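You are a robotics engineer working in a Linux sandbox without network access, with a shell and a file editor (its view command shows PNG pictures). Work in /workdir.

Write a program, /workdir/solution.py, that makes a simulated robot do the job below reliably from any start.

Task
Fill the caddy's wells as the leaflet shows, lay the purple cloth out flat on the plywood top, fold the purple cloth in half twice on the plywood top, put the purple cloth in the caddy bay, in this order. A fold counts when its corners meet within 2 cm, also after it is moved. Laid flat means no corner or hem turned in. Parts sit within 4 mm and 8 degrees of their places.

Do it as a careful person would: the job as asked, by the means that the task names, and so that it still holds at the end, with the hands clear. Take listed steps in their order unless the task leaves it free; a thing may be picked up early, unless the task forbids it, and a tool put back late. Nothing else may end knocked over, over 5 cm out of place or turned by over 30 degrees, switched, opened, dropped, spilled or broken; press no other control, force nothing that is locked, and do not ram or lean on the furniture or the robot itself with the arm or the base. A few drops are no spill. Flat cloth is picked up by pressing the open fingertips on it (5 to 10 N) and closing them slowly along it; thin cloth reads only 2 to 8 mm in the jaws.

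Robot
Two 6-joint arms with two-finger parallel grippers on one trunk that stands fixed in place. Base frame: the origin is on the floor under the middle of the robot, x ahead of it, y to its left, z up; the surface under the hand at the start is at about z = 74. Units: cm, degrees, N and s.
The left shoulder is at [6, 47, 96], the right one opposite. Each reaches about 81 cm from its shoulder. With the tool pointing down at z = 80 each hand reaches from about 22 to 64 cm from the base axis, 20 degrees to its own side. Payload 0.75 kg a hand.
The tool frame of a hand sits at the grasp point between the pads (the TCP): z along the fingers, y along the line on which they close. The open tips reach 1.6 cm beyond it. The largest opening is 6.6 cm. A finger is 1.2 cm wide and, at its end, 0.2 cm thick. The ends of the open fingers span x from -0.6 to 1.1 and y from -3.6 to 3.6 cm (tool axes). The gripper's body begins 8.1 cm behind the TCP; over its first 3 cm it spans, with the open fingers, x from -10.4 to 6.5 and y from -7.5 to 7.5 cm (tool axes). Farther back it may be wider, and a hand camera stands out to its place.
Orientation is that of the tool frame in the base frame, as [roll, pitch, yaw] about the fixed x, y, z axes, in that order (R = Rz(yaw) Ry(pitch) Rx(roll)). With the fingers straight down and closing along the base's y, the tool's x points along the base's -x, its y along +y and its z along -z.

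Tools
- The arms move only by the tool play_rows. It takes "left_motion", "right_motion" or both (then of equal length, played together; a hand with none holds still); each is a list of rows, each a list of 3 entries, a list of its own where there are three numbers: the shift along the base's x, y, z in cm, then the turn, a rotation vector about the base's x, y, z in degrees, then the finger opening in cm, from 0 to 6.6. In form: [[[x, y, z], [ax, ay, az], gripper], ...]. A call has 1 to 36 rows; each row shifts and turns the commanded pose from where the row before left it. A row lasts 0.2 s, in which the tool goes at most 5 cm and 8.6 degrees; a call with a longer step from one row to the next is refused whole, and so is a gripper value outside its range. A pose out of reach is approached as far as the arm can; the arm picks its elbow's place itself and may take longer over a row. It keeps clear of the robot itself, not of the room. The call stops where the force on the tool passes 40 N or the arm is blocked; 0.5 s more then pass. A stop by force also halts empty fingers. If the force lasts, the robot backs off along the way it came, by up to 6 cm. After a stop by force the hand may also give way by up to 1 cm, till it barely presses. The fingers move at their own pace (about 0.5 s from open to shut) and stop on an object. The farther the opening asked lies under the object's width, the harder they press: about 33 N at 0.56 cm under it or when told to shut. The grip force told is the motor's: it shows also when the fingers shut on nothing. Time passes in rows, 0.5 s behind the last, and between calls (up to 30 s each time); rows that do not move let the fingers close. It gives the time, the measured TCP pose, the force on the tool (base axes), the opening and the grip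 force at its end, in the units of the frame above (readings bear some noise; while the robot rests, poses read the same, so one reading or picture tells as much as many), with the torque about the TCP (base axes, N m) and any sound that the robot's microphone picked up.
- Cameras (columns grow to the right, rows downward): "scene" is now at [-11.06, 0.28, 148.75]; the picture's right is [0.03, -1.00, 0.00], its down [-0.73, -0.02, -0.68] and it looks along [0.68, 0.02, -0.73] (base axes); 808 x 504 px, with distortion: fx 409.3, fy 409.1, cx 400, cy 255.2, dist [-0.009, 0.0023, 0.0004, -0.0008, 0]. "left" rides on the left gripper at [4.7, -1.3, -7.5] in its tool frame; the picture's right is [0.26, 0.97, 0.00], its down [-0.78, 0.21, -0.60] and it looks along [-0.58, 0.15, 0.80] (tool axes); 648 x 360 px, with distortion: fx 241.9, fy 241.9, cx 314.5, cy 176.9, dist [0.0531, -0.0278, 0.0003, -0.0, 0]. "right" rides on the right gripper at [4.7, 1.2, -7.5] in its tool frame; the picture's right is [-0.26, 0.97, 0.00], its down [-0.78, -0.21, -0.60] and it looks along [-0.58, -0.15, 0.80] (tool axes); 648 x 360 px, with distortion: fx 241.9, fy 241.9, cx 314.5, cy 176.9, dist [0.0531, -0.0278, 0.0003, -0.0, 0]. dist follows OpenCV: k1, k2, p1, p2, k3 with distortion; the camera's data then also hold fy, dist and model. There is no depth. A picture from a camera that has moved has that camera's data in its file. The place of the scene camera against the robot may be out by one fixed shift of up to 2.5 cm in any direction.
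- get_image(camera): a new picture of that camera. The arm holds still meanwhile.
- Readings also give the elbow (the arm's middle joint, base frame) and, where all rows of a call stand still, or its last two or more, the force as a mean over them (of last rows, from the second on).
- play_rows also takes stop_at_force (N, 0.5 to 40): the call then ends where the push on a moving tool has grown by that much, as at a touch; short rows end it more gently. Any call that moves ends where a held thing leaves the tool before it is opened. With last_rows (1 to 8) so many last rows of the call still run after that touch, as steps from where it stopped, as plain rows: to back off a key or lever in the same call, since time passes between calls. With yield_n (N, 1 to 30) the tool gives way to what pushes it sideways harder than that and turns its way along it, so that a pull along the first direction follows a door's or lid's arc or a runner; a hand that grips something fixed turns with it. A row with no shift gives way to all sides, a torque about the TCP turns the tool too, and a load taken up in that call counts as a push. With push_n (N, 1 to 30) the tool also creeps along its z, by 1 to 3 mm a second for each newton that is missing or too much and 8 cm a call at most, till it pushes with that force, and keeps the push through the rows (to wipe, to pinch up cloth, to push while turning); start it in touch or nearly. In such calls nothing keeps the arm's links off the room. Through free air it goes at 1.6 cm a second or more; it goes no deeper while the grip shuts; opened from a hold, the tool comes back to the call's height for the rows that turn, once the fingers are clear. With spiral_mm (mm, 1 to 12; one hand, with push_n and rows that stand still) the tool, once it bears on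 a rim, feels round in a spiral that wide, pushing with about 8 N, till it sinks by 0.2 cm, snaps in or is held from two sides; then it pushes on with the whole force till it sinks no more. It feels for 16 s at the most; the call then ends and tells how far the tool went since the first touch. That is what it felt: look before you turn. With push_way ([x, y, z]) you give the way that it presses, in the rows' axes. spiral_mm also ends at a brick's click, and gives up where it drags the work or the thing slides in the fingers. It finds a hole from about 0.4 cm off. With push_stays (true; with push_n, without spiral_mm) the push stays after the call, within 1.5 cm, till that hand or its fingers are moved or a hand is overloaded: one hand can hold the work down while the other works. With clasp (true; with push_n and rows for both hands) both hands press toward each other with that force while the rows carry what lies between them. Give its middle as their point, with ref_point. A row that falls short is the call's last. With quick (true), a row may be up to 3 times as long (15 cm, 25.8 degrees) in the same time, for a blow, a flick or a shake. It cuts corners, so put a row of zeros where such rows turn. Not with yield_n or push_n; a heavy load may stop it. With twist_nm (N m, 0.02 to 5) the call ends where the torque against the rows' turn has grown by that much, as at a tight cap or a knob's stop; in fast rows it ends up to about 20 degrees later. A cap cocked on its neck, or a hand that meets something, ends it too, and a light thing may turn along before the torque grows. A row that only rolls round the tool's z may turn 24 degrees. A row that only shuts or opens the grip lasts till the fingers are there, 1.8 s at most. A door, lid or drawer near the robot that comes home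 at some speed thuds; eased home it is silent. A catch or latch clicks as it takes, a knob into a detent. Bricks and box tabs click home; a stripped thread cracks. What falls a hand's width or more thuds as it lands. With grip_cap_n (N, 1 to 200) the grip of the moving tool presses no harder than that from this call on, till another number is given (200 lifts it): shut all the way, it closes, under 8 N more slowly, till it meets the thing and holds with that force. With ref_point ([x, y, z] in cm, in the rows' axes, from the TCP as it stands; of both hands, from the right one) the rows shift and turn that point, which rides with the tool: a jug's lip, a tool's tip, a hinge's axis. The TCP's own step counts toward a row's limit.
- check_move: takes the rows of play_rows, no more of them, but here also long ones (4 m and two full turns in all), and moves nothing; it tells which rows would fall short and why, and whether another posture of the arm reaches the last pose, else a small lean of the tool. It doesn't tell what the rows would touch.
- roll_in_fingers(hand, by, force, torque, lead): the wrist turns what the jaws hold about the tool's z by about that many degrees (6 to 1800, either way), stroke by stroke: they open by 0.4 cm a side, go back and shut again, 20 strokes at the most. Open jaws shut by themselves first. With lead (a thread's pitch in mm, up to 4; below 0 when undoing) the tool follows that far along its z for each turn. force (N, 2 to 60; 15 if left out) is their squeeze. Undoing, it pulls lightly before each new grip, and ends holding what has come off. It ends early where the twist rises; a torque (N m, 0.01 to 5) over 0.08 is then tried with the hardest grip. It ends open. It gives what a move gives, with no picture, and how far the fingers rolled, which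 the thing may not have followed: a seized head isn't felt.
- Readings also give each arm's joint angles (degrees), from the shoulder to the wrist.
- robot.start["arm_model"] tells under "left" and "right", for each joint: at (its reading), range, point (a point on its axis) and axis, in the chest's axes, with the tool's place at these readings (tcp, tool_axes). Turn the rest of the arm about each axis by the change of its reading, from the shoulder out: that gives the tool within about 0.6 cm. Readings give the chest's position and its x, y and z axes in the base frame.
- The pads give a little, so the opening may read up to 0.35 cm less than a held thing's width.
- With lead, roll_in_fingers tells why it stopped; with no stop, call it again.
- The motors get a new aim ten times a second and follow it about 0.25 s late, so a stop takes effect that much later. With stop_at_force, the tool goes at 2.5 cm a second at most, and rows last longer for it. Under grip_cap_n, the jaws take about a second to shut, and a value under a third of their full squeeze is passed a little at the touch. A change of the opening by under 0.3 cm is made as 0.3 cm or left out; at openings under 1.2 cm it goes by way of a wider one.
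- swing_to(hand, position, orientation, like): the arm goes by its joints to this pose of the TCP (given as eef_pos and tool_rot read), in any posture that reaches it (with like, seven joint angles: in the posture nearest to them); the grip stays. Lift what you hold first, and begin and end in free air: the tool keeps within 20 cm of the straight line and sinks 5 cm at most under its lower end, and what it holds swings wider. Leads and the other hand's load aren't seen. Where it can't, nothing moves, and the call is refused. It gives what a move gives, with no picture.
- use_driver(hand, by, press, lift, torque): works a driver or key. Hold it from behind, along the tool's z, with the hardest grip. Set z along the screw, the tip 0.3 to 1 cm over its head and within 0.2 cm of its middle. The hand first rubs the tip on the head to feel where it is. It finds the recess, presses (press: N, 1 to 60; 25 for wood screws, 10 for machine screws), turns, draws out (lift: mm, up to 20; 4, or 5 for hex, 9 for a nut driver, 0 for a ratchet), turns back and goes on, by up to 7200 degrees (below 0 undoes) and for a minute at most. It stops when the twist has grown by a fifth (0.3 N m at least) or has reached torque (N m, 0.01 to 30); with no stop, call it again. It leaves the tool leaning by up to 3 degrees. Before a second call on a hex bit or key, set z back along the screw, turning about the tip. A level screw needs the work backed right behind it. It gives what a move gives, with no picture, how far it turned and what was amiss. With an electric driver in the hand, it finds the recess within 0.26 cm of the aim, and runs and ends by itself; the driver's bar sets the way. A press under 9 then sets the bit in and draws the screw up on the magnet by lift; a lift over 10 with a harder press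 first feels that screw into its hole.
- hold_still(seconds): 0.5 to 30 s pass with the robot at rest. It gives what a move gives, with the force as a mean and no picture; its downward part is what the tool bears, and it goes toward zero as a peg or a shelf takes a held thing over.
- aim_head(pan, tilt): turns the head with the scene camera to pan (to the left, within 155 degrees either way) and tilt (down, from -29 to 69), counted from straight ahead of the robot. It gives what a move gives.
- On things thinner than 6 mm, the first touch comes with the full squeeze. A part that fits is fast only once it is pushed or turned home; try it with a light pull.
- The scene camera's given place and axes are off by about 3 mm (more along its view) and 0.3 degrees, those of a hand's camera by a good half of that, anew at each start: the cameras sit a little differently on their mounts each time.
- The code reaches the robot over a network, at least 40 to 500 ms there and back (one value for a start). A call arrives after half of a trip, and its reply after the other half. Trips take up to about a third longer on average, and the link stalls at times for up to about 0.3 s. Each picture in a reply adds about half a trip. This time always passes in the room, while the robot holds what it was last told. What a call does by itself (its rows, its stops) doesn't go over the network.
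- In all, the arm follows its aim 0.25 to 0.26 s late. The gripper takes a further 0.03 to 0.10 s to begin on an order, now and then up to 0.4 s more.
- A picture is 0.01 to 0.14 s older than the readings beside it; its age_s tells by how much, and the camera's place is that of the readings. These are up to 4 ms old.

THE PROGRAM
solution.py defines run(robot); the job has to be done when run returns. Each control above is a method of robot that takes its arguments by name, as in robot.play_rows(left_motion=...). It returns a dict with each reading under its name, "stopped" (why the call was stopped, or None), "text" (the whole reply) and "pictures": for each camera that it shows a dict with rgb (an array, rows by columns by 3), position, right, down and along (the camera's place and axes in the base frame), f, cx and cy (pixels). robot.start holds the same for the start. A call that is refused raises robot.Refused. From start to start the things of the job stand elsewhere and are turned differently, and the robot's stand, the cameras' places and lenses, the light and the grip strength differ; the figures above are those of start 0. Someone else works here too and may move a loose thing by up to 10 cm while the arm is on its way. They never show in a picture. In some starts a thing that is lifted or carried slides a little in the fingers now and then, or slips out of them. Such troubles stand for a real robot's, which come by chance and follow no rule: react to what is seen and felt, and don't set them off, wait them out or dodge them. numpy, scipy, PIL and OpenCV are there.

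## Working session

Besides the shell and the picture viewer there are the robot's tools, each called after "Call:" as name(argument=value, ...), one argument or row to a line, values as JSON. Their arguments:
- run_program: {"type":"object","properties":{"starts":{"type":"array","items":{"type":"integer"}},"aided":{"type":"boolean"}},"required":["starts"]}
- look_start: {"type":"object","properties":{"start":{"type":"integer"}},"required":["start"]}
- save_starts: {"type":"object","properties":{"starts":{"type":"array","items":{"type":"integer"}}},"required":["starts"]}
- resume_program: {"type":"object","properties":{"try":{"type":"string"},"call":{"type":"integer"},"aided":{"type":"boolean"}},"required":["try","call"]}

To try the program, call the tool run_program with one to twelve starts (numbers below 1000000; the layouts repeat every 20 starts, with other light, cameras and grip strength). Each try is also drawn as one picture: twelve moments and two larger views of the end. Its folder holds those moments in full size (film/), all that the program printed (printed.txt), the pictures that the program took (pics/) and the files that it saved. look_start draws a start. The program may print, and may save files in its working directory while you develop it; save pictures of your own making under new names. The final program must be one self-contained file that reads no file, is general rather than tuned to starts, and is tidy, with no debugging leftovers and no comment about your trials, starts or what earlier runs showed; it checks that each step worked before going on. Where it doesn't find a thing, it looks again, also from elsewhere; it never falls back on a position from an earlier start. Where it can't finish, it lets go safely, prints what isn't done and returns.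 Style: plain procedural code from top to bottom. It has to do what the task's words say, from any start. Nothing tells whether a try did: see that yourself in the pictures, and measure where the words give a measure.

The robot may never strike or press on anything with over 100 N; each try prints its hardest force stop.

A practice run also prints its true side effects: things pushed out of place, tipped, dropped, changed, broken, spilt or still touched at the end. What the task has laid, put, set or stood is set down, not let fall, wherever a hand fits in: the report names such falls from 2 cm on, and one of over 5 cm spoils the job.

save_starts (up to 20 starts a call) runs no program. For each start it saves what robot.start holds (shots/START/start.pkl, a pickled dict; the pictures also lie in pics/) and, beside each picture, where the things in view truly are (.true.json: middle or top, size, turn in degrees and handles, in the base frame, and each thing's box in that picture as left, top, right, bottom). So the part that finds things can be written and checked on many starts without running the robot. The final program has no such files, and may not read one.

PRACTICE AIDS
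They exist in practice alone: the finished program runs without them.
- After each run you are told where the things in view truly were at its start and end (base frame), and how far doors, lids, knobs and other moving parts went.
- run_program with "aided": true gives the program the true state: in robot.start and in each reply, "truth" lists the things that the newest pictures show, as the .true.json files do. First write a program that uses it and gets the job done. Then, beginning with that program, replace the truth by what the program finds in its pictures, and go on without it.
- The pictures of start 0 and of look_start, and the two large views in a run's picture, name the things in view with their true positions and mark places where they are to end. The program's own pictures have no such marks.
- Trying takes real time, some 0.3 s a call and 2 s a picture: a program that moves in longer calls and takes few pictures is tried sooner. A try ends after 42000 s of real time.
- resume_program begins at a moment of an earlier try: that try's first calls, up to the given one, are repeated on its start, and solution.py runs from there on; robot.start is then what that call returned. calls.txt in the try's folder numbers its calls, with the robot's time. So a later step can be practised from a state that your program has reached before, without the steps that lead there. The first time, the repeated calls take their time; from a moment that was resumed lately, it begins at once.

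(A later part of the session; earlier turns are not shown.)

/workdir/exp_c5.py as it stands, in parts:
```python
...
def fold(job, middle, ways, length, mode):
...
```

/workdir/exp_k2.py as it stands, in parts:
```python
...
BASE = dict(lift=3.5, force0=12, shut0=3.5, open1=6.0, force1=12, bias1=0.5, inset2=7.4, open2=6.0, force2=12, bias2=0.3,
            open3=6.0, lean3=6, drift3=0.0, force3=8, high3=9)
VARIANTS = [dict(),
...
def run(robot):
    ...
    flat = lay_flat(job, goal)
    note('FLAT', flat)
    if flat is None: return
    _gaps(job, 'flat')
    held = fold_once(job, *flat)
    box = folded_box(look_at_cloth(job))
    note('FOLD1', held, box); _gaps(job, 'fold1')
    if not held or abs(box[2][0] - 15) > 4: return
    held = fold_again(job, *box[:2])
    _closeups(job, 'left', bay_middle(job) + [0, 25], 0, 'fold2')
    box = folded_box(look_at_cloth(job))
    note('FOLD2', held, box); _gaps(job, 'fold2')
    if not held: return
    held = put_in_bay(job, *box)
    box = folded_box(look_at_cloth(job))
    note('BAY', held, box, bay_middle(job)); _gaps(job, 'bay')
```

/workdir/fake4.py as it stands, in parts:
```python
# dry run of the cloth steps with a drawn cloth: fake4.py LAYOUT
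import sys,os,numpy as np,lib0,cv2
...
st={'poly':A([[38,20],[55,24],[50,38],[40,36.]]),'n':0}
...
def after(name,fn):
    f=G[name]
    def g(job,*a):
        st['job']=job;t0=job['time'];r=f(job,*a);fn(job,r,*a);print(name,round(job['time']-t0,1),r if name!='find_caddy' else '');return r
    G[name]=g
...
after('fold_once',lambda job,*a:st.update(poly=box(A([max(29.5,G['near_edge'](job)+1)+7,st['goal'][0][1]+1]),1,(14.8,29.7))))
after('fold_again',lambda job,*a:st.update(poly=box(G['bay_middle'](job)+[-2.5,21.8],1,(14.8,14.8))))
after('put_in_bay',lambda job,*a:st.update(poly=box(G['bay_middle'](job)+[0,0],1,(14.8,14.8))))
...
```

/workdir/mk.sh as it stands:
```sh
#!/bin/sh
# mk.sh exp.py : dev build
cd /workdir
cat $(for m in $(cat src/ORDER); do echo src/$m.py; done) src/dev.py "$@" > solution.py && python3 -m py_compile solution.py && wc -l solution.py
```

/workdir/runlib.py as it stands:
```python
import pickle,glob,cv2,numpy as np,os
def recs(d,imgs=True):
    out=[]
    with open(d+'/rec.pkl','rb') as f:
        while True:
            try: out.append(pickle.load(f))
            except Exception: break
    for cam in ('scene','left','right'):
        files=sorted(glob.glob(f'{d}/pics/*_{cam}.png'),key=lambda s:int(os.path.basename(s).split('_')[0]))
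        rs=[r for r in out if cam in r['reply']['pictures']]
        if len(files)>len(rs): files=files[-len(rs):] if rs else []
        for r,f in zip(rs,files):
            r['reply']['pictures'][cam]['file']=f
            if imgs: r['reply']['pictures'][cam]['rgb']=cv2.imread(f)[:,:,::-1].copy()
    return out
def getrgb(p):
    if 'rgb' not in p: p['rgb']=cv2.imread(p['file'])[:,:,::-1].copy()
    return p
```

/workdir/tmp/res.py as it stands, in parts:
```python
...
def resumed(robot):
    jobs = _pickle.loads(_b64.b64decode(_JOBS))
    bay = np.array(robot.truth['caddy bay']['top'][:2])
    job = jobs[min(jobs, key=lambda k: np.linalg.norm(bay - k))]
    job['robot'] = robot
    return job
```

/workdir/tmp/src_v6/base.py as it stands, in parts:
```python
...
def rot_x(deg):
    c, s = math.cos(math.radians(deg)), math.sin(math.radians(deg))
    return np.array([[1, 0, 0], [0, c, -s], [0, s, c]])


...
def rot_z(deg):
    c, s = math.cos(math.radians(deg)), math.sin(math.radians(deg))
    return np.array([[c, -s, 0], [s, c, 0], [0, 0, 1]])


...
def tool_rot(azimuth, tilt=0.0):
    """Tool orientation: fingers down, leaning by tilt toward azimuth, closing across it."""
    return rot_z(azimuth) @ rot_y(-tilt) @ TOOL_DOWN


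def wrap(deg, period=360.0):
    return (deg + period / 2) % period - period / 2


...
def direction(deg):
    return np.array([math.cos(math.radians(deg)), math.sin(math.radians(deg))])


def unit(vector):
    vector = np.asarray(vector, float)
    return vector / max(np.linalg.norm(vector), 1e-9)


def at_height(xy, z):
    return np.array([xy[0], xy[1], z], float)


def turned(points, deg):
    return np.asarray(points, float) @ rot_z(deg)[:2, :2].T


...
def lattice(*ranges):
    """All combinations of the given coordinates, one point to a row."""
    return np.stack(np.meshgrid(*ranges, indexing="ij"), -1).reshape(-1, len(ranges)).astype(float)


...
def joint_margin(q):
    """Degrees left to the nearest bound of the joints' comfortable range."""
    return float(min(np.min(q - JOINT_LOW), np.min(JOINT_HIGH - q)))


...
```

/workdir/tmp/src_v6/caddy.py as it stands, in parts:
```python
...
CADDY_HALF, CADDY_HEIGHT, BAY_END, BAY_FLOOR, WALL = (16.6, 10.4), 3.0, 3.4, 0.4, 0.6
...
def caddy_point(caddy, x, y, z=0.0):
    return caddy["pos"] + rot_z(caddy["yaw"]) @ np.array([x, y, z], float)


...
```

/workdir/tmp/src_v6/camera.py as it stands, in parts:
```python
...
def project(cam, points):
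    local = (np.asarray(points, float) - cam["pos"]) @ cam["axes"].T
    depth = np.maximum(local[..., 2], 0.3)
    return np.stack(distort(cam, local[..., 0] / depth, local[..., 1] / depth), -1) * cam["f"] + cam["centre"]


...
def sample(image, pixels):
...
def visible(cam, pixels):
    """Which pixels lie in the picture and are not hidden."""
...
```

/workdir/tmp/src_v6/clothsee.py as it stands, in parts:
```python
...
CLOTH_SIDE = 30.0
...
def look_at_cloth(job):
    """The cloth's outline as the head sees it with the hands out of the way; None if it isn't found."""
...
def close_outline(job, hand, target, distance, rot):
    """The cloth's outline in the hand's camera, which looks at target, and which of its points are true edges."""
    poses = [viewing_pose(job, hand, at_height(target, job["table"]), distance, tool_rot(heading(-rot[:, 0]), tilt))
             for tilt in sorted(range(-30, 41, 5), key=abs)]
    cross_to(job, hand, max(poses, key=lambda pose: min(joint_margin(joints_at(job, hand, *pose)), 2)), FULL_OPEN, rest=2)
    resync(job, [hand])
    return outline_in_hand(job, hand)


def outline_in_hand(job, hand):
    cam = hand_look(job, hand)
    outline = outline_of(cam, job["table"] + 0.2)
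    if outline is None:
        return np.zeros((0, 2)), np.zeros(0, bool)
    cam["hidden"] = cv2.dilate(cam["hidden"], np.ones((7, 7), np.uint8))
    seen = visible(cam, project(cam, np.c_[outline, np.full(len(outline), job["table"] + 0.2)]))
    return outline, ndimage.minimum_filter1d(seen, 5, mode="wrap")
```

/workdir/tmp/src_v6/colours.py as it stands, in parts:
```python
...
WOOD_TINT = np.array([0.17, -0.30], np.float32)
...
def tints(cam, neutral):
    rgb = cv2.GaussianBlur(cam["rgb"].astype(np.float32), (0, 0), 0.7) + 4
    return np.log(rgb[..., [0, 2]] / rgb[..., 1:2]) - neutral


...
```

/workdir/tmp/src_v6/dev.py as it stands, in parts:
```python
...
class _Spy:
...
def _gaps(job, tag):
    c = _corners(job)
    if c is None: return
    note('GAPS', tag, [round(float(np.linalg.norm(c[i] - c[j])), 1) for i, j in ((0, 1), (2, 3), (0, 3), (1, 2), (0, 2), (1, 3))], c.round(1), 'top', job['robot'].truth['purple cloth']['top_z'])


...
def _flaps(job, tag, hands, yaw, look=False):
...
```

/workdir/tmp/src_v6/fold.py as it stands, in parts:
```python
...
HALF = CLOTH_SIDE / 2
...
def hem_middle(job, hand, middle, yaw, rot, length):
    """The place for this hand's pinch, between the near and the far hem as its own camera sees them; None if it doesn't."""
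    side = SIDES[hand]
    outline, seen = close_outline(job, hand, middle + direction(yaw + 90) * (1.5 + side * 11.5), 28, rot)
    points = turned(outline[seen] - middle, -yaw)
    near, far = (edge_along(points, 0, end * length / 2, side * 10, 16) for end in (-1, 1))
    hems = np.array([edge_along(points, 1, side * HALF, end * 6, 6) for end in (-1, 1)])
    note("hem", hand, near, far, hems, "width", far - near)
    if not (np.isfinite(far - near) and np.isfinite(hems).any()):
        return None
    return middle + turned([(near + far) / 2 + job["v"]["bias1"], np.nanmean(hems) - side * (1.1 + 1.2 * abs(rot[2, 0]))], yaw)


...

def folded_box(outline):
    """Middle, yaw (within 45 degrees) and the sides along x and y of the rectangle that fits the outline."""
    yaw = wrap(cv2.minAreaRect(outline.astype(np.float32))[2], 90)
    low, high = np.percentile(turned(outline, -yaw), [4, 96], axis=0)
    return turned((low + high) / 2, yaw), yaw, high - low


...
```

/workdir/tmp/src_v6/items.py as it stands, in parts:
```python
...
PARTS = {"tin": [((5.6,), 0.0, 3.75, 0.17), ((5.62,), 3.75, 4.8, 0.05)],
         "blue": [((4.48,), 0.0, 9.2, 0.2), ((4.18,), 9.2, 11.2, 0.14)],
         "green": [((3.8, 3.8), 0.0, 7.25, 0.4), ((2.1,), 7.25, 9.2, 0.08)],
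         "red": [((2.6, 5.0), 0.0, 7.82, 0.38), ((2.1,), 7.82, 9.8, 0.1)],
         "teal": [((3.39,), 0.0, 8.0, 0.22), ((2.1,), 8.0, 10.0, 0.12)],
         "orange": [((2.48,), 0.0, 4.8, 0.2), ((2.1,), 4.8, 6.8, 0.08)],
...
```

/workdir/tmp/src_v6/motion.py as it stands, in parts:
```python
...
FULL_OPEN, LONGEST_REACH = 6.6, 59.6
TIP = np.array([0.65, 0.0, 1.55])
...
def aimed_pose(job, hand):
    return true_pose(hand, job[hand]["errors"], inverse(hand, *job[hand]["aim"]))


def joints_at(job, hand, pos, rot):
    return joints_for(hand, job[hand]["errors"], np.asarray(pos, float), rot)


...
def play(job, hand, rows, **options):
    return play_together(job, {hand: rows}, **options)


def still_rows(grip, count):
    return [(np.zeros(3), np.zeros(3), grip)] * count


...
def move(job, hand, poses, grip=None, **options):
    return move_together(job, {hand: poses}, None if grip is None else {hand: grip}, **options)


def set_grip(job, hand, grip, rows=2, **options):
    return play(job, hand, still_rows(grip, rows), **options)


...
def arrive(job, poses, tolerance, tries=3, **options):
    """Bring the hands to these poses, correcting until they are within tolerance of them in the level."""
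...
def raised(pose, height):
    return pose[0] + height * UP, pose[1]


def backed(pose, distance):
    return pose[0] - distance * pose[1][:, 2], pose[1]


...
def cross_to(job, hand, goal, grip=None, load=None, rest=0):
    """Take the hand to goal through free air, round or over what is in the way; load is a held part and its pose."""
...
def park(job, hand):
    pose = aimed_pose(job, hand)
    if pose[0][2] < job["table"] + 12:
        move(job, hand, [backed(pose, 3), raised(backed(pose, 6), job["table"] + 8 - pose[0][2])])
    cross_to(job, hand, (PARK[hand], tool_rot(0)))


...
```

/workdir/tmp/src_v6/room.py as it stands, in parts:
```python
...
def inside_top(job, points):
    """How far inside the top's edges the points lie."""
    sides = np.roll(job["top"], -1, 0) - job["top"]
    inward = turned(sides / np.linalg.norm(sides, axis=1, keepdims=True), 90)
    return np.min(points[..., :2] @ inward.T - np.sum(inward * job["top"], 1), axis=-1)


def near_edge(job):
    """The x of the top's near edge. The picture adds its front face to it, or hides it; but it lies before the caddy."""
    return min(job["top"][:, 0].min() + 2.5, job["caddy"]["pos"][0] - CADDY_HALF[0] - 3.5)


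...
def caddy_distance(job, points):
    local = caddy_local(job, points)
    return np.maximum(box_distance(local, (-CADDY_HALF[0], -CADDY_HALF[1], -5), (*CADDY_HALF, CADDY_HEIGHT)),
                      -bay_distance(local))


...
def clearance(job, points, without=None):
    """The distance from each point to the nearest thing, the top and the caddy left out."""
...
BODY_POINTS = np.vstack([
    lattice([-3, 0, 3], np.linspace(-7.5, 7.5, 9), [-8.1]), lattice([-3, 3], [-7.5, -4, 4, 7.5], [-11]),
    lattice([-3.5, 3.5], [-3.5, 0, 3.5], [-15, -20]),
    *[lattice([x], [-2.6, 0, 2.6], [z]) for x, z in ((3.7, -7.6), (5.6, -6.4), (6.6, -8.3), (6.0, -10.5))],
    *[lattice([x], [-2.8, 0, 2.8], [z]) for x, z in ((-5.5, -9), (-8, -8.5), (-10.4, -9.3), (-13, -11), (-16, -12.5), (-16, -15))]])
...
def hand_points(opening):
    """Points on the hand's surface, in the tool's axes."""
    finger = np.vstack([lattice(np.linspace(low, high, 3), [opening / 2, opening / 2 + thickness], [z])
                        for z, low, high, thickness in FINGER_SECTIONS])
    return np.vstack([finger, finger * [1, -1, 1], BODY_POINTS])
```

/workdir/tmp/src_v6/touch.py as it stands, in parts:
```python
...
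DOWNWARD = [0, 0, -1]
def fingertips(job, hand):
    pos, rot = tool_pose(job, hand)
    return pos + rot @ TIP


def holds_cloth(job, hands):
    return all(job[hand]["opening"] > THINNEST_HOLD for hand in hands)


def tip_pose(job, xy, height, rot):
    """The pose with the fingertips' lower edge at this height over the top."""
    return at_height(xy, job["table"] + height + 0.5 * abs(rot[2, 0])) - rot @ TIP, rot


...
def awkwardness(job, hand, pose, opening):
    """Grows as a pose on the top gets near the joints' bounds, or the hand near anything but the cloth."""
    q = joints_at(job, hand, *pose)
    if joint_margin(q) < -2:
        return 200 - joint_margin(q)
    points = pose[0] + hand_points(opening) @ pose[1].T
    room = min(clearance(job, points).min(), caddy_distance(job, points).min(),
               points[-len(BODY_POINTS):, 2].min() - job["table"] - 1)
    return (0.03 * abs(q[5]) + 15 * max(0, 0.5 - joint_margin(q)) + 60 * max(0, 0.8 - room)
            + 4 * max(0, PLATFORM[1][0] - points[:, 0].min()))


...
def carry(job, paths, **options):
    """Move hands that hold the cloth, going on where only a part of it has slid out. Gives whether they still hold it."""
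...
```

```bash
cd /workdir
python3 - <<'E'
s=open('src/fold.py').read()
i=s.index('def folded_box(outline):')
open('src/fold.py','w').write(s[:i].rstrip()+'\n')
open('src/packet.py','w').write('''

# -------------------------------------- the second fold, and into the bay

# Both layers of a folded cloth are held only by their faces, where they stand out over the top's left edge.
OVERHANG, JAWS_OUT, FACE_LEAN = 3.6, 1.4, 60.0
# The way of the fingertips in the second fold: as shares of their reach from its line, along and up, and the tool's lean.
TURNING = ((0.8, 0.27, 45), (0.5, 0.55, 25), (0.0, 0.82, -5), (-0.5, 0.62, -35), (-0.88, 0.28, -45))


def folded_box(outline):
    """Middle, yaw (within 45 degrees) and the sides along x and y of the rectangle that fits the outline."""
    yaw = wrap(cv2.minAreaRect(outline.astype(np.float32))[2], 90)
    low, high = np.percentile(turned(outline, -yaw), [4, 96], axis=0)
    return turned((low + high) / 2, yaw), yaw, high - low


def fitted_box(points, box):
    """The box made to fit these points of its rim; a side that they don't show stays where it is."""
    middle, yaw, size = box

    def misses(values, scale):
        local = turned(points - middle, -yaw - values[4])
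        gaps = np.c_[values[:2] - local, local - values[2:4]]
        ranked = np.sort(gaps, 1)
        return np.r_[ranked[:, 3] * (ranked[:, 2] < -1.0), 0.3 * scale * (values - np.r_[-size / 2, size / 2, 0])]

    values = np.r_[-size / 2, size / 2, 0]
    for scale in (1.0, 0.3):
        values = least_squares(misses, values, args=(scale,), loss="cauchy", f_scale=scale).x
    return middle + turned((values[:2] + values[2:4]) / 2, yaw + values[4]), yaw + values[4], values[2:4] - values[:2]


def left_edge(job, x):
    """The y of the top's left edge at x; its picture makes the top a little wider than it is."""
    ys = np.arange(job["caddy"]["pos"][1], job["top"][:, 1].max() + 1, 0.05)
    return ys[inside_top(job, np.c_[np.full(len(ys), x), ys]) > 0.6].max()


def edge_in_hand(job, cam, middle):
    """The y of the top's left edge, as this picture shows it to both sides of the folded cloth."""
    expected, offsets = left_edge(job, middle[0]), np.arange(-3, 3.01, 0.1)
    pixels = project(cam, lattice(middle[0] + np.r_[-13:-9.5:0.3, 9.5:16:0.3], expected + offsets, [job["table"]])).reshape(-1, len(offsets), 2)
    pixels = pixels[visible(cam, pixels).all(1)]
    if len(pixels) < 8:
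        return expected
    woodiness = np.median(sample(tints(cam, 0), pixels) @ unit(WOOD_TINT), 0)
    fall = -ndimage.gaussian_filter1d(woodiness, 2, order=1)[10:-10]
    note("edge", offsets[10 + np.argmax(fall)], fall.max(), len(pixels))
    return expected + offsets[10 + np.argmax(fall)] * (fall.max() > 0.012)


def box_from_above(job, box):
    """The folded cloth as the left hand's camera sees it: its box, the points of its rim, and the picture."""
    outline, seen, cam = close_outline(job, "left", box[0] + [1.5, 0], 20 + 0.3 * box[2].max(), tool_rot(0))
    if seen.sum() < 60:
        return None, outline, cam
    if seen.mean() > 0.9:
        box = folded_box(outline)
    box = fitted_box(outline[seen], box)
    note("box", box, seen.mean())
    return box, outline[seen], cam


def shove(job, start, yaw, swing, end):
    """Press the left hand's open fingertips on the folded cloth at start, turn it by swing and draw it to end."""
    azimuths = [yaw + 90 + flip + np.linspace(0, swing, 2 + int(abs(swing) / 40)) for flip in (0, -180)]
    paths = [[tip_pose(job, start, 0.3, tool_rot(azimuth)) for azimuth in turn] + [tip_pose(job, end, 0.3, tool_rot(turn[-1]))]
             for turn in azimuths]
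    path = min(paths, key=lambda poses: sum(awkwardness(job, "left", pose, FULL_OPEN) for pose in poses))
    cross_to(job, "left", raised(path[0], 7), FULL_OPEN)
    move(job, "left", [raised(path[0], 2.5), path[0]], step=2.5, rest=1)
    before = fingertips(job, "left")[:2] - start
    move(job, "left", [path[0]] * 2 + path, step=2.0, turn=8.3, rest=2, push_n=6, push_way=DOWNWARD)
    note("shoved", before, fingertips(job, "left") - at_height(end, job["table"]))
    pose = aimed_pose(job, "left")
    move(job, "left", [raised(pose, 3), raised(pose, 8)])


def hang_over_edge(job, box, swing):
    """Turn the folded cloth by swing and push its left end over the top's edge. Gives its box there and the edge's y, or None."""
    length, x = box[2][1], max(39.0, near_edge(job) + 11)
    edge = left_edge(job, x)
    for _ in range(4):
        middle, yaw, size = box
        hold = middle + turned([0, length / 2 - 7.5], yaw)
        shove(job, hold, yaw, swing - yaw, np.array([x, edge + OVERHANG - 7.5]))
        box, _, cam = box_from_above(job, (np.array([x, edge + OVERHANG - length / 2]), 0.0, size))
        if box is None:
            return None
        middle, yaw, size = box
        box, swing = (middle + turned([0, (length - size[1]) / 2], yaw), yaw, np.array([size[0], length])), 0
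        edge = edge_in_hand(job, cam, middle)
        note("overhang", box[0][1] + length / 2 - edge, yaw, "seen", middle[1] + size[1] / 2 - edge)
        if abs(box[0][1] + length / 2 - edge - OVERHANG) < 0.8 and abs(yaw) < 5:
            return box, edge
    return None


def face_pose(job, xy, height, yaw, lean, slant):
    """The pose with the fingertips at this place, pointing down and to the right by lean and away from the robot by slant."""
    rot = rot_z(yaw) @ rot_x(-lean) @ tool_rot(0, slant)
    return at_height(xy, job["table"] + height) - rot @ TIP, rot


def grip_faces(job, spot, yaw, lean, slant):
    """Shut the left hand on the cloth that stands out over the edge, the lower finger coming up from below. Gives whether it holds."""
    outward = direction(yaw + 90)
    low = face_pose(job, spot - 0.9 * outward, -0.6, yaw, lean, slant)
    cross_to(job, "left", raised(backed(low, 5), 4), FULL_OPEN)
    move(job, "left", [backed(low, 4)], step=2.5)
    arrive(job, {"left": backed(low, 1.5)}, 0.3, 2, step=2)
    move(job, "left", [low], step=1, rest=1)
    _flaps(job, "open", ["left"], yaw, True)  # DEV
    drift = face_pose(job, spot, 0.3, yaw, lean, slant)[0] - low[0]
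    play(job, "left", [(drift / 4, np.zeros(3), grip) for grip in (5.6, 4.4, 3.2, 2.0)] + still_rows(1.0, 1) + still_rows(0, 2), grip_cap_n=200)
    _flaps(job, "shut", ["left"], yaw, True)  # DEV
    return holds_cloth(job, ["left"])


def easiest(job, choices, poses_of):
    """The choice whose poses are least awkward for the left hand; each choice begins with its own cost."""
    costs = [choice[0] + sum(max(awkwardness(job, "left", pose, 1.0) - 5, 0) for pose in poses_of(*choice[1:])) for choice in choices]
    note("easiest", min(costs), choices[int(np.argmin(costs))])
    return choices[int(np.argmin(costs))][1:]


def release_faces(job, way):
    """Open the fingers a little and draw them off the cloth along way, level at first."""
    set_grip(job, "left", 1.6)
    pose = aimed_pose(job, "left")
    move(job, "left", [(pose[0] + at_height(way * far, high), pose[1]) for far, high in ((1.5, 0.5), (3.0, 2.5), (3.0, 8))], step=1.5)


def fold_again(job, box):
    """Turn the strip's left half over onto its right half. Gives the box where it should then lie, or None."""
    placed = hang_over_edge(job, (box[0], box[1], np.array([box[2][0], CLOTH_SIDE - 0.2])), 0)
    if placed is None:
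        return None
    (middle, yaw, size), edge = placed
    along, line = direction(yaw + 90), middle + turned([job["v"]["across2"], 0], yaw)
    spot = line + along * (edge + JAWS_OUT - line[1]) / along[1]
    lean, slant = easiest(job, [(0.3 * abs(lean - FACE_LEAN) + 0.1 * slant, lean, slant) for lean in (65, 60, 55, 50) for slant in (0, 10, 20, 30)],
                          lambda lean, slant: [backed(face_pose(job, spot, 0, yaw, lean, slant), 4)])
    held = grip_faces(job, spot, yaw, lean, slant)
    if held:
        tips = fingertips(job, "left")[:2]
        reach = (tips - middle) @ along
        line = tips - reach * along
        path = [face_pose(job, line + along * far * reach, high * reach, yaw, tip, slant) for far, high, tip in TURNING]
        held = carry(job, {"left": path}, step=2.2)
        last = face_pose(job, line - along * (reach + job["v"]["bias2"]), 1.5, yaw, TURNING[-1][2], slant)
        arrive(job, {"left": last}, 0.25, 2, step=1.5)
        _flaps(job, "laid 2", ["left"], yaw, True)  # DEV
    release_faces(job, -along if held else along)
    return (middle - along * HALF / 2, yaw, np.array([size[0], HALF])) if held else None


def bay_middle(job):
    return caddy_point(job["caddy"], (BAY_END + WALL - CADDY_HALF[0]) / 2, 0, 0)[:2]


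def bay_path(job, grip, across, lean, slant, run):
    """The poses in which the hanging cloth is set down at the bay's right side and laid back; grip is where it is held, from its middle."""
    yaw = job["caddy"]["yaw"]
    end = bay_middle(job) + turned(grip + [across, 0], yaw)
    return [face_pose(job, end - direction(yaw + 90) * run * far, high, yaw, lean + more, slant)
            for far, high, more in ((1.0, 18.5, 20), (1.0, 13.5, 20), (0.6, 9.0, 15), (0.2, 4.5, 5), (0.0, 2.0, 0))]


def put_in_bay(job, box):
    """Take the folded cloth by its open end and lay it in the bay. Gives whether the hand held it to the end."""
    placed = hang_over_edge(job, box, 180)
    if placed is None:
        return False
    (middle, yaw, size), edge = placed
    along, line = direction(yaw + 90), middle + turned([job["v"]["across3"], 0], yaw)
    spot = line + along * (edge + JAWS_OUT - line[1]) / along[1]
    grip = turned(spot - middle, -yaw)
    choices = [(0.1 * abs(slant) + 3 * abs(across) + 0.3 * abs(lean - 40) + 2 * (11 - run), across, lean, slant, run)
               for across in (-1, 0, 1) for lean in (30, 40, 50) for slant in range(-20, 41, 10) for run in (11, 8)]
    choice = easiest(job, choices, lambda *choice: bay_path(job, grip, *choice) + [backed(face_pose(job, spot, 0, yaw, FACE_LEAN, choice[2]), 4)])
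    held = grip_faces(job, spot, yaw, FACE_LEAN, choice[2])
    if held:
        path = [face_pose(job, spot - along * far, high, yaw, lean, choice[2]) for far, high, lean in ((2, 5, 45), (8, 13, 30), (14, 19, 30))]
        laying = bay_path(job, grip, *choice)
        held = carry(job, {"left": path + [(np.mean([path[-1][0], laying[0][0]], 0), path[-1][1])] + laying[:1]}, step=3, rest=2)
        _flaps(job, "hung 3", ["left"], 0, True)  # DEV
        held = held and carry(job, {"left": laying[1:]}, step=1.6, rest=2)
        _flaps(job, "laid 3", ["left"], 0, True)  # DEV
    release_faces(job, 0.6 * along)
    return held
''')
s=open('src/clothsee.py').read()
s=s.replace('''    """The cloth's outline in the hand's camera, which looks at target, and which of its points are true edges."""''','''    """The cloth's outline in the hand's camera, which looks at target; which of its points are true edges; and the picture."""''')
s=s.replace("return np.zeros((0, 2)), np.zeros(0, bool)","return np.zeros((0, 2)), np.zeros(0, bool), cam").replace('''ndimage.minimum_filter1d(seen, 5, mode="wrap")''','''ndimage.minimum_filter1d(seen, 5, mode="wrap"), cam''')
open('src/clothsee.py','w').write(s)
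for f in ('flatten','fold'):
    s=open('src/%s.py'%f).read().replace('outline, seen = close_outline','outline, seen, _ = close_outline');open('src/%s.py'%f,'w').write(s)
E
echo "base camera colours caddy items room partsee motion calib grasp fill clothsee touch flatten fold packet" > src/ORDER
cat > t43.py <<'E'
from dev0 import *
note=lambda *a:print('   ',*[np.round(x,1) if isinstance(x,float) else x for x in a])
for bx,by in ((34.6,-10),(44.6,-10),(34.6,0),(29.6,-5),(39.6,-5),(39.6,-20),(39.6,-15),(29.6,-15)):
    job={'table':74.,'caddy':{'pos':np.array([bx+6.4,by,74.]),'yaw':0.},'loose':{},'seated':set(PARTS),'leaflet':np.array([[bx+33,by-16],[bx+33,by+26]]),'left':{'errors':np.zeros(20)}}
    job['top']=np.array([[bx-14,by-54],[bx+56,by-54],[bx+56,by+74.6],[bx-14,by+74.6]])
    x=max(39,near_edge(job)+11);edge=left_edge(job,x);spot=np.array([x+1.5,edge+1.4]);print(bx,by,spot)
    lean,slant=easiest(job,[(0.3*abs(lean-FACE_LEAN)+0.1*slant,lean,slant) for lean in (65,60,55,50) for slant in (0,10,20,30)],lambda lean,slant:[backed(face_pose(job,spot,0,0,lean,slant),4)])
    line=spot-[0,12.7];al=np.array([0,1.])
    P=[raised(backed(face_pose(job,spot,0,0,lean,slant),5),4)]+[face_pose(job,line+al*f*12.7,h*12.7,0,t,slant) for f,h,t in TURNING]+[face_pose(job,line-al*12.7,1.5,0,-45,slant)]
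    print('   fold',[round(joint_margin(joints_at(job,'left',*p))) for p in P],[round(awkwardness(job,'left',p,1.)) for p in P])
    grip=np.array([-1.5,5.3]);spot=np.array([x-1.5,edge+1.4])
    choices=[(0.1*abs(slant)+3*abs(across)+0.3*abs(lean-40)+2*(11-run),across,lean,slant,run) for across in (-1,0,1) for lean in (30,40,50) for slant in range(-20,41,10) for run in (11,8)]
    c=easiest(job,choices,lambda *c:bay_path(job,grip,*c)+[backed(face_pose(job,spot,0,0,FACE_LEAN,c[2]),4)])
    P=bay_path(job,grip,*c)
    print('   bay',[round(joint_margin(joints_at(job,'left',*p))) for p in P],[(round(float(clearance(job,p[0]+hand_points(1.)@p[1].T).min()),1),round(float(caddy_distance(job,p[0]+hand_points(1.)@p[1].T).min()),1)) for p in P])
E
python3 t43.py
```

```text
34.6 -10 [40.5  65.35]
   fold [16, 22, 40, 38, 44, 30, 26] [2, 2, 1, 0, 1, 2, 2]
   bay [16, 14, 14, 12, 11] [(4.0, 13.8), (4.0, 8.8), (4.0, 5.4), (4.0, 3.1), (4.0, 1.0)]
44.6 -10 [43.4  65.35]
   fold [12, 19, 36, 40, 40, 27, 23] [2, 2, 1, 0, 1, 2, 2]
   bay [8, 6, 10, 11, 11] [(4.0, 13.8), (4.0, 8.8), (4.0, 5.4), (4.0, 3.1), (4.0, 1.0)]
34.6 0 [40.5  75.35]
   fold [5, 15, 35, 26, 30, 37, 33] [2, 2, 2, 1, 1, 2, 2]
   bay [19, 19, 18, 16, 13] [(4.0, 13.8), (4.0, 8.8), (4.0, 5.4), (4.0, 3.1), (4.0, 1.0)]
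29.6 -5 [40.5 70.4]
   fold [8, 17, 36, 38, 44, 32, 28] [2, 2, 1, 0, 1, 2, 2]
   bay [12, 12, 10, 9, 8] [(4.0, 13.8), (4.0, 8.8), (3.6, 5.4), (1.8, 3.1), (1.8, 1.0)]
39.6 -5 [40.5 70.4]
   fold [8, 17, 36, 38, 44, 32, 28] [2, 2, 1, 0, 1, 2, 2]
   bay [8, 8, 8, 5, 3] [(4.0, 13.6), (4.0, 8.6), (4.0, 5.1), (4.0, 2.9), (4.0, 0.8)]
39.6 -20 [40.5  55.35]
   fold [27, 29, 42, 39, 37, 22, 18] [2, 2, 1, 0, 1, 2, 2]
   bay [2, 3, 6, 6, 5] [(4.0, 13.6), (4.0, 8.6), (4.0, 5.4), (4.0, 2.6), (4.0, 0.8)]
39.6 -15 [40.5  60.35]
   fold [22, 26, 43, 38, 41, 26, 22] [2, 2, 1, 0, 1, 2, 2]
   bay [0, 2, 8, 10, 10] [(4.0, 13.8), (4.0, 8.8), (4.0, 5.4), (4.0, 3.1), (4.0, 1.0)]
29.6 -15 [40.5  60.35]
   fold [22, 26, 43, 38, 41, 26, 22] [2, 2, 1, 0, 1, 2, 2]
   bay [12, 9, 8, 7, 7] [(4.0, 13.8), (4.0, 8.8), (3.6, 5.4), (1.8, 3.1), (1.8, 1.0)]
```

```bash
cd /workdir; python3 jobat.py 026_start18:86 | cut -c1-400; cat > exp_g1.py <<'E'


def run(robot):
    robot = _Spy(robot)
    job = resumed(robot)
    job['v'] = dict(across2=1.5, bias2=0.0, across3=-1.5)
    box = folded_box(look_at_cloth(job))
    note('FOLD1', box); _gaps(job, 'fold1')
    box = fold_again(job, box)
    if box is None: return
    box = box_from_above(job, box)[0]
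    note('FOLD2', box); _gaps(job, 'fold2')
    held = put_in_bay(job, box)
    box = box_from_above(job, (bay_middle(job), 0.0, box[2]))[0]
    note('BAY', held, box, bay_middle(job)); _gaps(job, 'bay')
    park(job, 'left')
E
./mk.sh tmp/res.py exp_g1.py; cat fake2.py
```

```text
026_start18 resume at call 86 {'name': 'purple cloth', 'centre': [34.6, 22.7, 74.3], 'corners': [[41.4, 7.9, 74.1], [42.0, 37.5, 74.1], [28.1, 37.0, 74.1], [27.3, 8.2, 75.6]], 'top_z': 75.7, 'own_corners': [[42.0, 37.5, 74.1], [41.0, 37.3, 74.1], [40.5, 7.7, 74.1], [41.4, 7.9, 74.1]], 'lies_open': 0.5}
2717 solution.py
# dry run of a resumed experiment: fake2.py RUN CALL (truth frozen at that call)
import sys,os,numpy as np
from runlib import *
src=open('/workdir/fake.py').read().replace("G['run'](Fake())","")
exec(src.replace("R[0]['reply'];[getrgb","R[0]['reply'];[getrgb"))
c=int(sys.argv[2]);F=Fake();last=[r['reply'] for r in R[:c+1] if 'left_eef_pos' in r['reply']][-1]
T={}
for r in R[:c+1]:
    for t in r['reply'].get('truth') or []: T[t['name']]=t
F.pose={h:G['reading'](last,h) for h in F.pose};F.start=dict(R[c]['reply'],truth=list(T.values()))
for k in F.pics: F.pics[k]=[dict(([r['reply'] for r in R if k in r['reply']['pictures']][:1]+[r['reply'] for r in R[:c+1] if k in r['reply']['pictures']])[-1],truth=list(T.values()))]
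G['run'](F)
```

```bash
cd /workdir; python3 - <<'E'
s=open('exp_k2.py').read()
i=s.index("    held = fold_again(job, *box[:2])")
s=s[:i]+'''    box = fold_again(job, box)
    if box is None: return
    box = box_from_above(job, box)[0]
    note('FOLD2', box); _gaps(job, 'fold2')
    held = put_in_bay(job, box)
    box = box_from_above(job, (bay_middle(job), 0.0, box[2]))[0]
    note('BAY', held, box, bay_middle(job)); _gaps(job, 'bay')
    park(job, 'left')
'''
s=s.replace("high3=9)","high3=9, across2=1.5, across3=-1.5)")
open('exp_k3.py','w').write(s)
s=open('fake4.py').read()
s=s.replace("after('fold_again',lambda job,*a:st.update(poly=box(G['bay_middle'](job)+[-2.5,21.8],1,(14.8,14.8))))",
"after('fold_again',lambda job,r,*a:st.update(poly=box(r[0]+[.2,.2],1,(14.8,14.8))))\nafter('shove',lambda job,r,start,yaw,swing,end:st.update(poly=G['turned'](st['poly']-start,swing+.7)+end+[.1,-.3]))")
open('fake4.py','w').write(s)
E
./mk.sh exp_k3.py && python3 fake4.py 0 && tail -32 /tmp/log.txt | cut -c1-220 | grep -v FLAPS
```

```text
2732 solution.py
find_caddy 0.0 
folding_place 0.0 (array([37.26465811, 18.38630662]), 0.0, np.float64(9.074929191877679))
hang_and_lay 16.8 [64.5 51. ]
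slide 10.4 None
slide 9.4 None
fold_once 38.6 True
shove 13.4 None
fold_again 35.6 (array([39.18083143, 45.98302451]), np.float64(-0.1325085775255389), array([14.99300115, 15.        ]))
shove 15.2 None
put_in_bay 44.0 True
{('left', 'things'): (1.6, [29.0, 7.0, 76.0]), ('left', 'caddy'): (0.7, [34.0, -2.0, 78.0]), ('left', 'margin'): (4.0, [65.0, 51.0, 77.0]), ('right', 'things'): (1.7, [39.0, 5.0, 76.0]), ('right', 'caddy'): (1.8, [39.0, 5.0, 76.0]), ('right', 'margin'): (1.9, [38.0, 6.0, 76.0])}
[49 97 4] FOLD1 True (array([36.47592884, 19.40482232]), 1.5375816822052002, array([15.05411145, 30.0205406 ]))
[49 97 4] GAPS fold1 [11.3, 22.0, 19.0, 9.8, 3.0, 27.0] [[42.3, 28.5, 74.1], [43.5, 17.3, 74.1], [40.1, 26.5, 74.1], [56.7, 40.9, 74.6]] top 78.7
[52 109 4] shoved [-0.0, 0.0] [-0.0, 0.0, 0.29]
[55 114 4] box (array([39.19823527, 53.50831302]), np.float64(-0.1325085775255389), array([14.99300115, 29.85061727])) 0.52
[55 114 4] edge -2.0 -0.0 9
[55 114 4] overhang 3.25 -0.13 seen 3.3
[55 114 4] easiest 3.0 (3.0, 50, 0)
[58 119 4] arrive [[-0.0, 0.0, -0.01]]
[65 127 4] carried [([40.7, 42.0, 77.7], 0.2)]
[66 129 4] arrive [[0.0, 0.01, -0.0]]
[72 135 4] box (array([39.37166153, 46.17362983]), np.float64(0.99248695675634), array([14.98536656, 14.92997007])) 0.52
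[72 135 4] FOLD2 (array([39.37166153, 46.17362983]), np.float64(0.99248695675634), array([14.98536656, 14.92997007]))
[72 135 4] GAPS fold2 [11.3, 22.0, 19.0, 9.8, 3.0, 27.0] [[42.3, 28.5, 74.1], [43.5, 17.3, 74.1], [40.1, 26.5, 74.1], [56.7, 40.9, 74.6]] top 78.7
[76 149 4] shoved [0.0, -0.0] [-0.0, -0.0, 0.29]
[79 154 4] box (array([39.04635869, 60.88850686]), np.float64(0.7170272198202153), array([15.06848574, 14.93514894])) 0.59
[79 154 4] edge -2.0 -0.0 22
[79 154 4] overhang 3.21 0.72 seen 3.22
[79 154 4] easiest 88.03 (3.0, 0, 30, 0, 11)
[82 160 4] arrive [[-0.03, -0.01, -0.03]]
[90 172 4] carried [([33.5, -14.3, 92.5], 0.2)]
[93 176 4] carried [([33.6, -3.3, 76.0], 0.2)]
[99 182 4] box (array([35.10059575, -8.96186205]), np.float64(1.0935919869914652), array([15.02350366, 14.92624626])) 0.71
[99 182 4] BAY True (array([35.10059575, -8.96186205]), np.float64(1.0935919869914652), array([15.02350366, 14.92624626])) [35.06, -8.96]
[99 182 4] GAPS bay [11.3, 22.0, 19.0, 9.8, 3.0, 27.0] [[42.3, 28.5, 74.1], [43.5, 17.3, 74.1], [40.1, 26.5, 74.1], [56.7, 40.9, 74.6]] top 78.7
```

```bash
cd /workdir; python3 - <<'E'
s=open('src/packet.py').read()
s=s.replace("box[0] + [1.5, 0], 20 + 0.3 * box[2].max(), tool_rot(0))","box[0] - [0.5, 0], 33, tool_rot(0))")
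open('src/packet.py','w').write(s)
s=open('src/touch.py').read()
s=s.replace('''    room = min(clearance(job, points).min(), caddy_distance(job, points).min(),
               points[-len(BODY_POINTS):, 2].min() - job["table"] - 1)''','''    body = points[-len(BODY_POINTS):]
    room = min(clearance(job, points).min(), caddy_distance(job, points).min(),
               np.maximum(body[:, 2] - job["table"], -inside_top(job, body)).min() - 1)''')
open('src/touch.py','w').write(s)
E
./mk.sh exp_k3.py && python3 fake4.py 0 | tail -1 && grep " box \|easiest" /tmp/log.txt | cut -c1-220; python3 fake4.py 6 | tail -1 && grep " box \|easiest" /tmp/log.txt | cut -c1-220;  ./mk.sh tmp/res.py exp_g1.py
```

```text
2733 solution.py
{('left', 'things'): (1.6, [29.0, 7.0, 76.0]), ('left', 'caddy'): (0.5, [34.0, -2.0, 77.0]), ('left', 'margin'): (1.0, [17.0, -11.0, 92.0]), ('right', 'things'): (1.7, [39.0, 5.0, 76.0]), ('right', 'caddy'): (1.8, [39.0, 5.0, 76.0]), ('right', 'margin'): (1.9, [38.0, 6.0, 76.0])}
[55 114 3] box (array([39.2317203 , 53.49578648]), np.float64(0.038438653975349124), array([15.0019389 , 29.86262934])) 0.67
[55 114 3] easiest 0.0 (0.0, 60, 0)
[72 135 3] box (array([39.46130686, 46.16543751]), np.float64(0.8865386467715243), array([15.00195773, 14.96909106])) 1.0
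[79 154 3] box (array([39.14262634, 60.92545775]), np.float64(0.6572913498127649), array([14.98702074, 14.97242488])) 1.0
[79 154 4] easiest 1.02 (0.0, 0, 40, 0, 11)
[99 183 4] box (array([35.12920346, -8.96379527]), np.float64(0.978482586879392), array([15.06393615, 14.97377573])) 1.0
{('left', 'things'): (2.1, [30.0, 27.0, 77.0]), ('left', 'caddy'): (0.7, [38.0, -12.0, 78.0]), ('left', 'margin'): (-0.9, [27.0, -6.0, 93.0]), ('right', 'things'): (2.1, [30.0, -1.0, 77.0]), ('right', 'caddy'): (4.2, [41.0, -5.0, 82.0]), ('right', 'margin'): (3.7, [43.0, -1.0, 83.0])}
[55 115 3] box (array([39.17483246, 43.45243133]), np.float64(0.6992749453572493), array([14.96867197, 29.87976696])) 0.67
[55 115 3] easiest 0.0 (0.0, 60, 0)
[72 137 3] box (array([39.4660225 , 36.10496406]), np.float64(0.9762286372174374), array([14.97950074, 14.95692851])) 1.0
[79 156 3] box (array([39.11820385, 50.84031245]), np.float64(0.6519808435298617), array([14.99132038, 14.9651738 ])) 1.0
[79 156 3] easiest 11.0 (11.0, 0, 30, 20, 8)
[98 182 4] box (array([ 39.19901061, -19.30324907]), np.float64(1.011295620976026), array([15.0410138 , 14.94102468])) 0.48
2718 solution.py
```

Call:
resume_program(
  try="026_start18",
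  call=86,
  aided=true,
)

```text
start 18: the program ran to its end; ended at 235 s after 25 calls; force stops 0; side effects: none; picture: runs/027_start18/film.png
truly, at the start (base frame, cm): wax tin middle [36.2, -29.8, 76.4], turned 157.0 degrees; pocket lube can middle [59.9, -31.0, 79.6], turned 56.0 degrees; tyre sealant bottle middle [30.1, -38.7, 78.6], turned -171.0 degrees; chrome polish bottle middle [46.1, -25.4, 78.9], turned 155.0 degrees; visor spray bottle middle [40.3, -46.6, 79.0], turned 10.0 degrees; touch-up paint bottle middle [51.7, -42.7, 77.4], turned -109.0 degrees; spare bulb case middle [26.8, -28.5, 76.9], turned -141.0 degrees; purple cloth middle [43.3, 26.2, 76.3], its own corners [[39.0, 26.8, 74.1], [43.6, 17.8, 74.1], [36.3, 22.4, 78.3], [51.3, 37.2, 74.1]], 22% lying open; plywood top top [56.0, 0.0, 74.0], turned -90.0 degrees; caddy bay top [34.6, -10.0, 74.4], turned -90.0 degrees; care kit caddy middle [41.0, -10.0, 75.5], turned -90.0 degrees
truly, at the end (base frame, cm): wax tin middle [36.2, -29.8, 76.4], turned 157.0 degrees; pocket lube can middle [59.9, -31.0, 79.6], turned 56.0 degrees; tyre sealant bottle middle [30.1, -38.7, 78.6], turned -171.0 degrees; chrome polish bottle middle [46.1, -25.4, 78.9], turned 155.0 degrees; visor spray bottle middle [40.3, -46.6, 79.0], turned 10.0 degrees; touch-up paint bottle middle [51.7, -42.7, 77.4], turned -109.0 degrees; spare bulb case middle [26.8, -28.5, 76.9], turned -141.0 degrees; purple cloth middle [38.9, 53.4, 74.1], its own corners [[46.9, 66.4, 71.6], [45.7, 65.6, 71.3], [44.5, 38.2, 74.1], [45.4, 38.4, 74.1]], 48% lying open; plywood top top [56.0, 0.0, 74.0], turned -90.0 degrees; caddy bay top [34.6, -10.0, 74.4], turned -90.0 degrees
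```

```bash
cd /workdir; cut -c1-260 runs/027_start18/log.txt; ls runs/027_start18/pics; cat rv.py
```

```text
[2 192 1094] FOLD1 (array([35.06246247, 24.21181389]), -0.707122802734375, array([14.53474371, 30.03018056]))
[2 192 1094] GAPS fold1 [1.0, 0.9, 29.6, 29.6, 29.8, 29.4] [[42.1, 38.9, 74.1], [41.1, 38.7, 74.1], [40.6, 9.1, 74.1], [41.5, 9.3, 74.1]] top 75.7
[5 204 1182] shoved [-0.03, -0.2] [0.22, -0.51, 0.37]
[8 209 1206] box (array([38.0565503 , 53.07491324]), np.float64(-6.286058232105207), array([14.51619246, 30.28168829])) 0.58
[8 209 1206] edge 1.1 0.04 22
[8 209 1206] overhang 1.36 -6.29 seen 1.84
[11 216 1253] shoved [0.13, 0.2] [0.61, -0.26, 0.35]
[14 221 1280] box (array([39.03200345, 53.68451662]), np.float64(-2.900841206126955), array([14.58017225, 27.92632049])) 0.63
[14 221 1280] edge 1.1 0.04 29
[14 221 1280] overhang 3.14 -2.9 seen 1.27
[14 221 1280] easiest 1.0 (1.0, 60, 10)
[17 227 1295] arrive [[-0.18, 0.03, -0.11]]
[20 228 1303] FLAPS open left tip [41.1, 66.9, 73.5] hold 6.58 A[5.8, 1.0, -2.7] B[4.7, 0.2, -2.8] C[4.8, -27.1, 0.0] D[5.7, -26.8, 0.0] top 75.6
[23 232 1328] FLAPS shut left tip [41.2, 67.6, 74.5] hold 0.0 A[5.8, 0.5, -2.5] B[4.6, -0.4, -2.8] C[4.8, -27.9, 0.0] D[5.7, -27.6, 0.0] top 75.6
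111_scene.json
111_scene.png
113_scene.json
113_scene.png
120_left.json
120_left.png
127_left.json
127_left.png
133_left.json
133_left.png
134_scene.json
134_scene.png
136_left.json
136_left.png
137_scene.json
137_scene.png
# rv.py cols scale RUNDIR:rec[@x0,y0,x1,y1] ... : raw pictures of given records
from dev0 import *
cols,sc=int(sys.argv[1]),float(sys.argv[2]);out=[];C={}
for a in sys.argv[3:]:
    a,*crop=a.split('@');d,ii=a.split(':')
    R=C.setdefault(d,None) or recs('runs/'+d,False);C[d]=R
    for i in ii.split(','):
        for c,p in R[int(i)]['reply']['pictures'].items():
            im=getrgb(p)['rgb']
            if crop: x0,y0,x1,y1=map(int,crop[0].split(','));im=im[y0:y1,x0:x1]
            im=cv2.resize(im,None,fx=sc,fy=sc,interpolation=cv2.INTER_CUBIC);im=np.clip(im*(170/max(np.percentile(im.mean(2),90),1)),0,255).astype(np.uint8)
            cv2.putText(im,'%s/%s %s'%(d[9:],i,c),(3,12),0,.45,(255,255,0),1);out.append(im)
grid(out,cols)
```

```bash
cd /workdir; python3 rv.py 2 1.3 027_start18:8,14,19,22 027_start18:20,23@80,120,430,320
```

```text
(no output)
```

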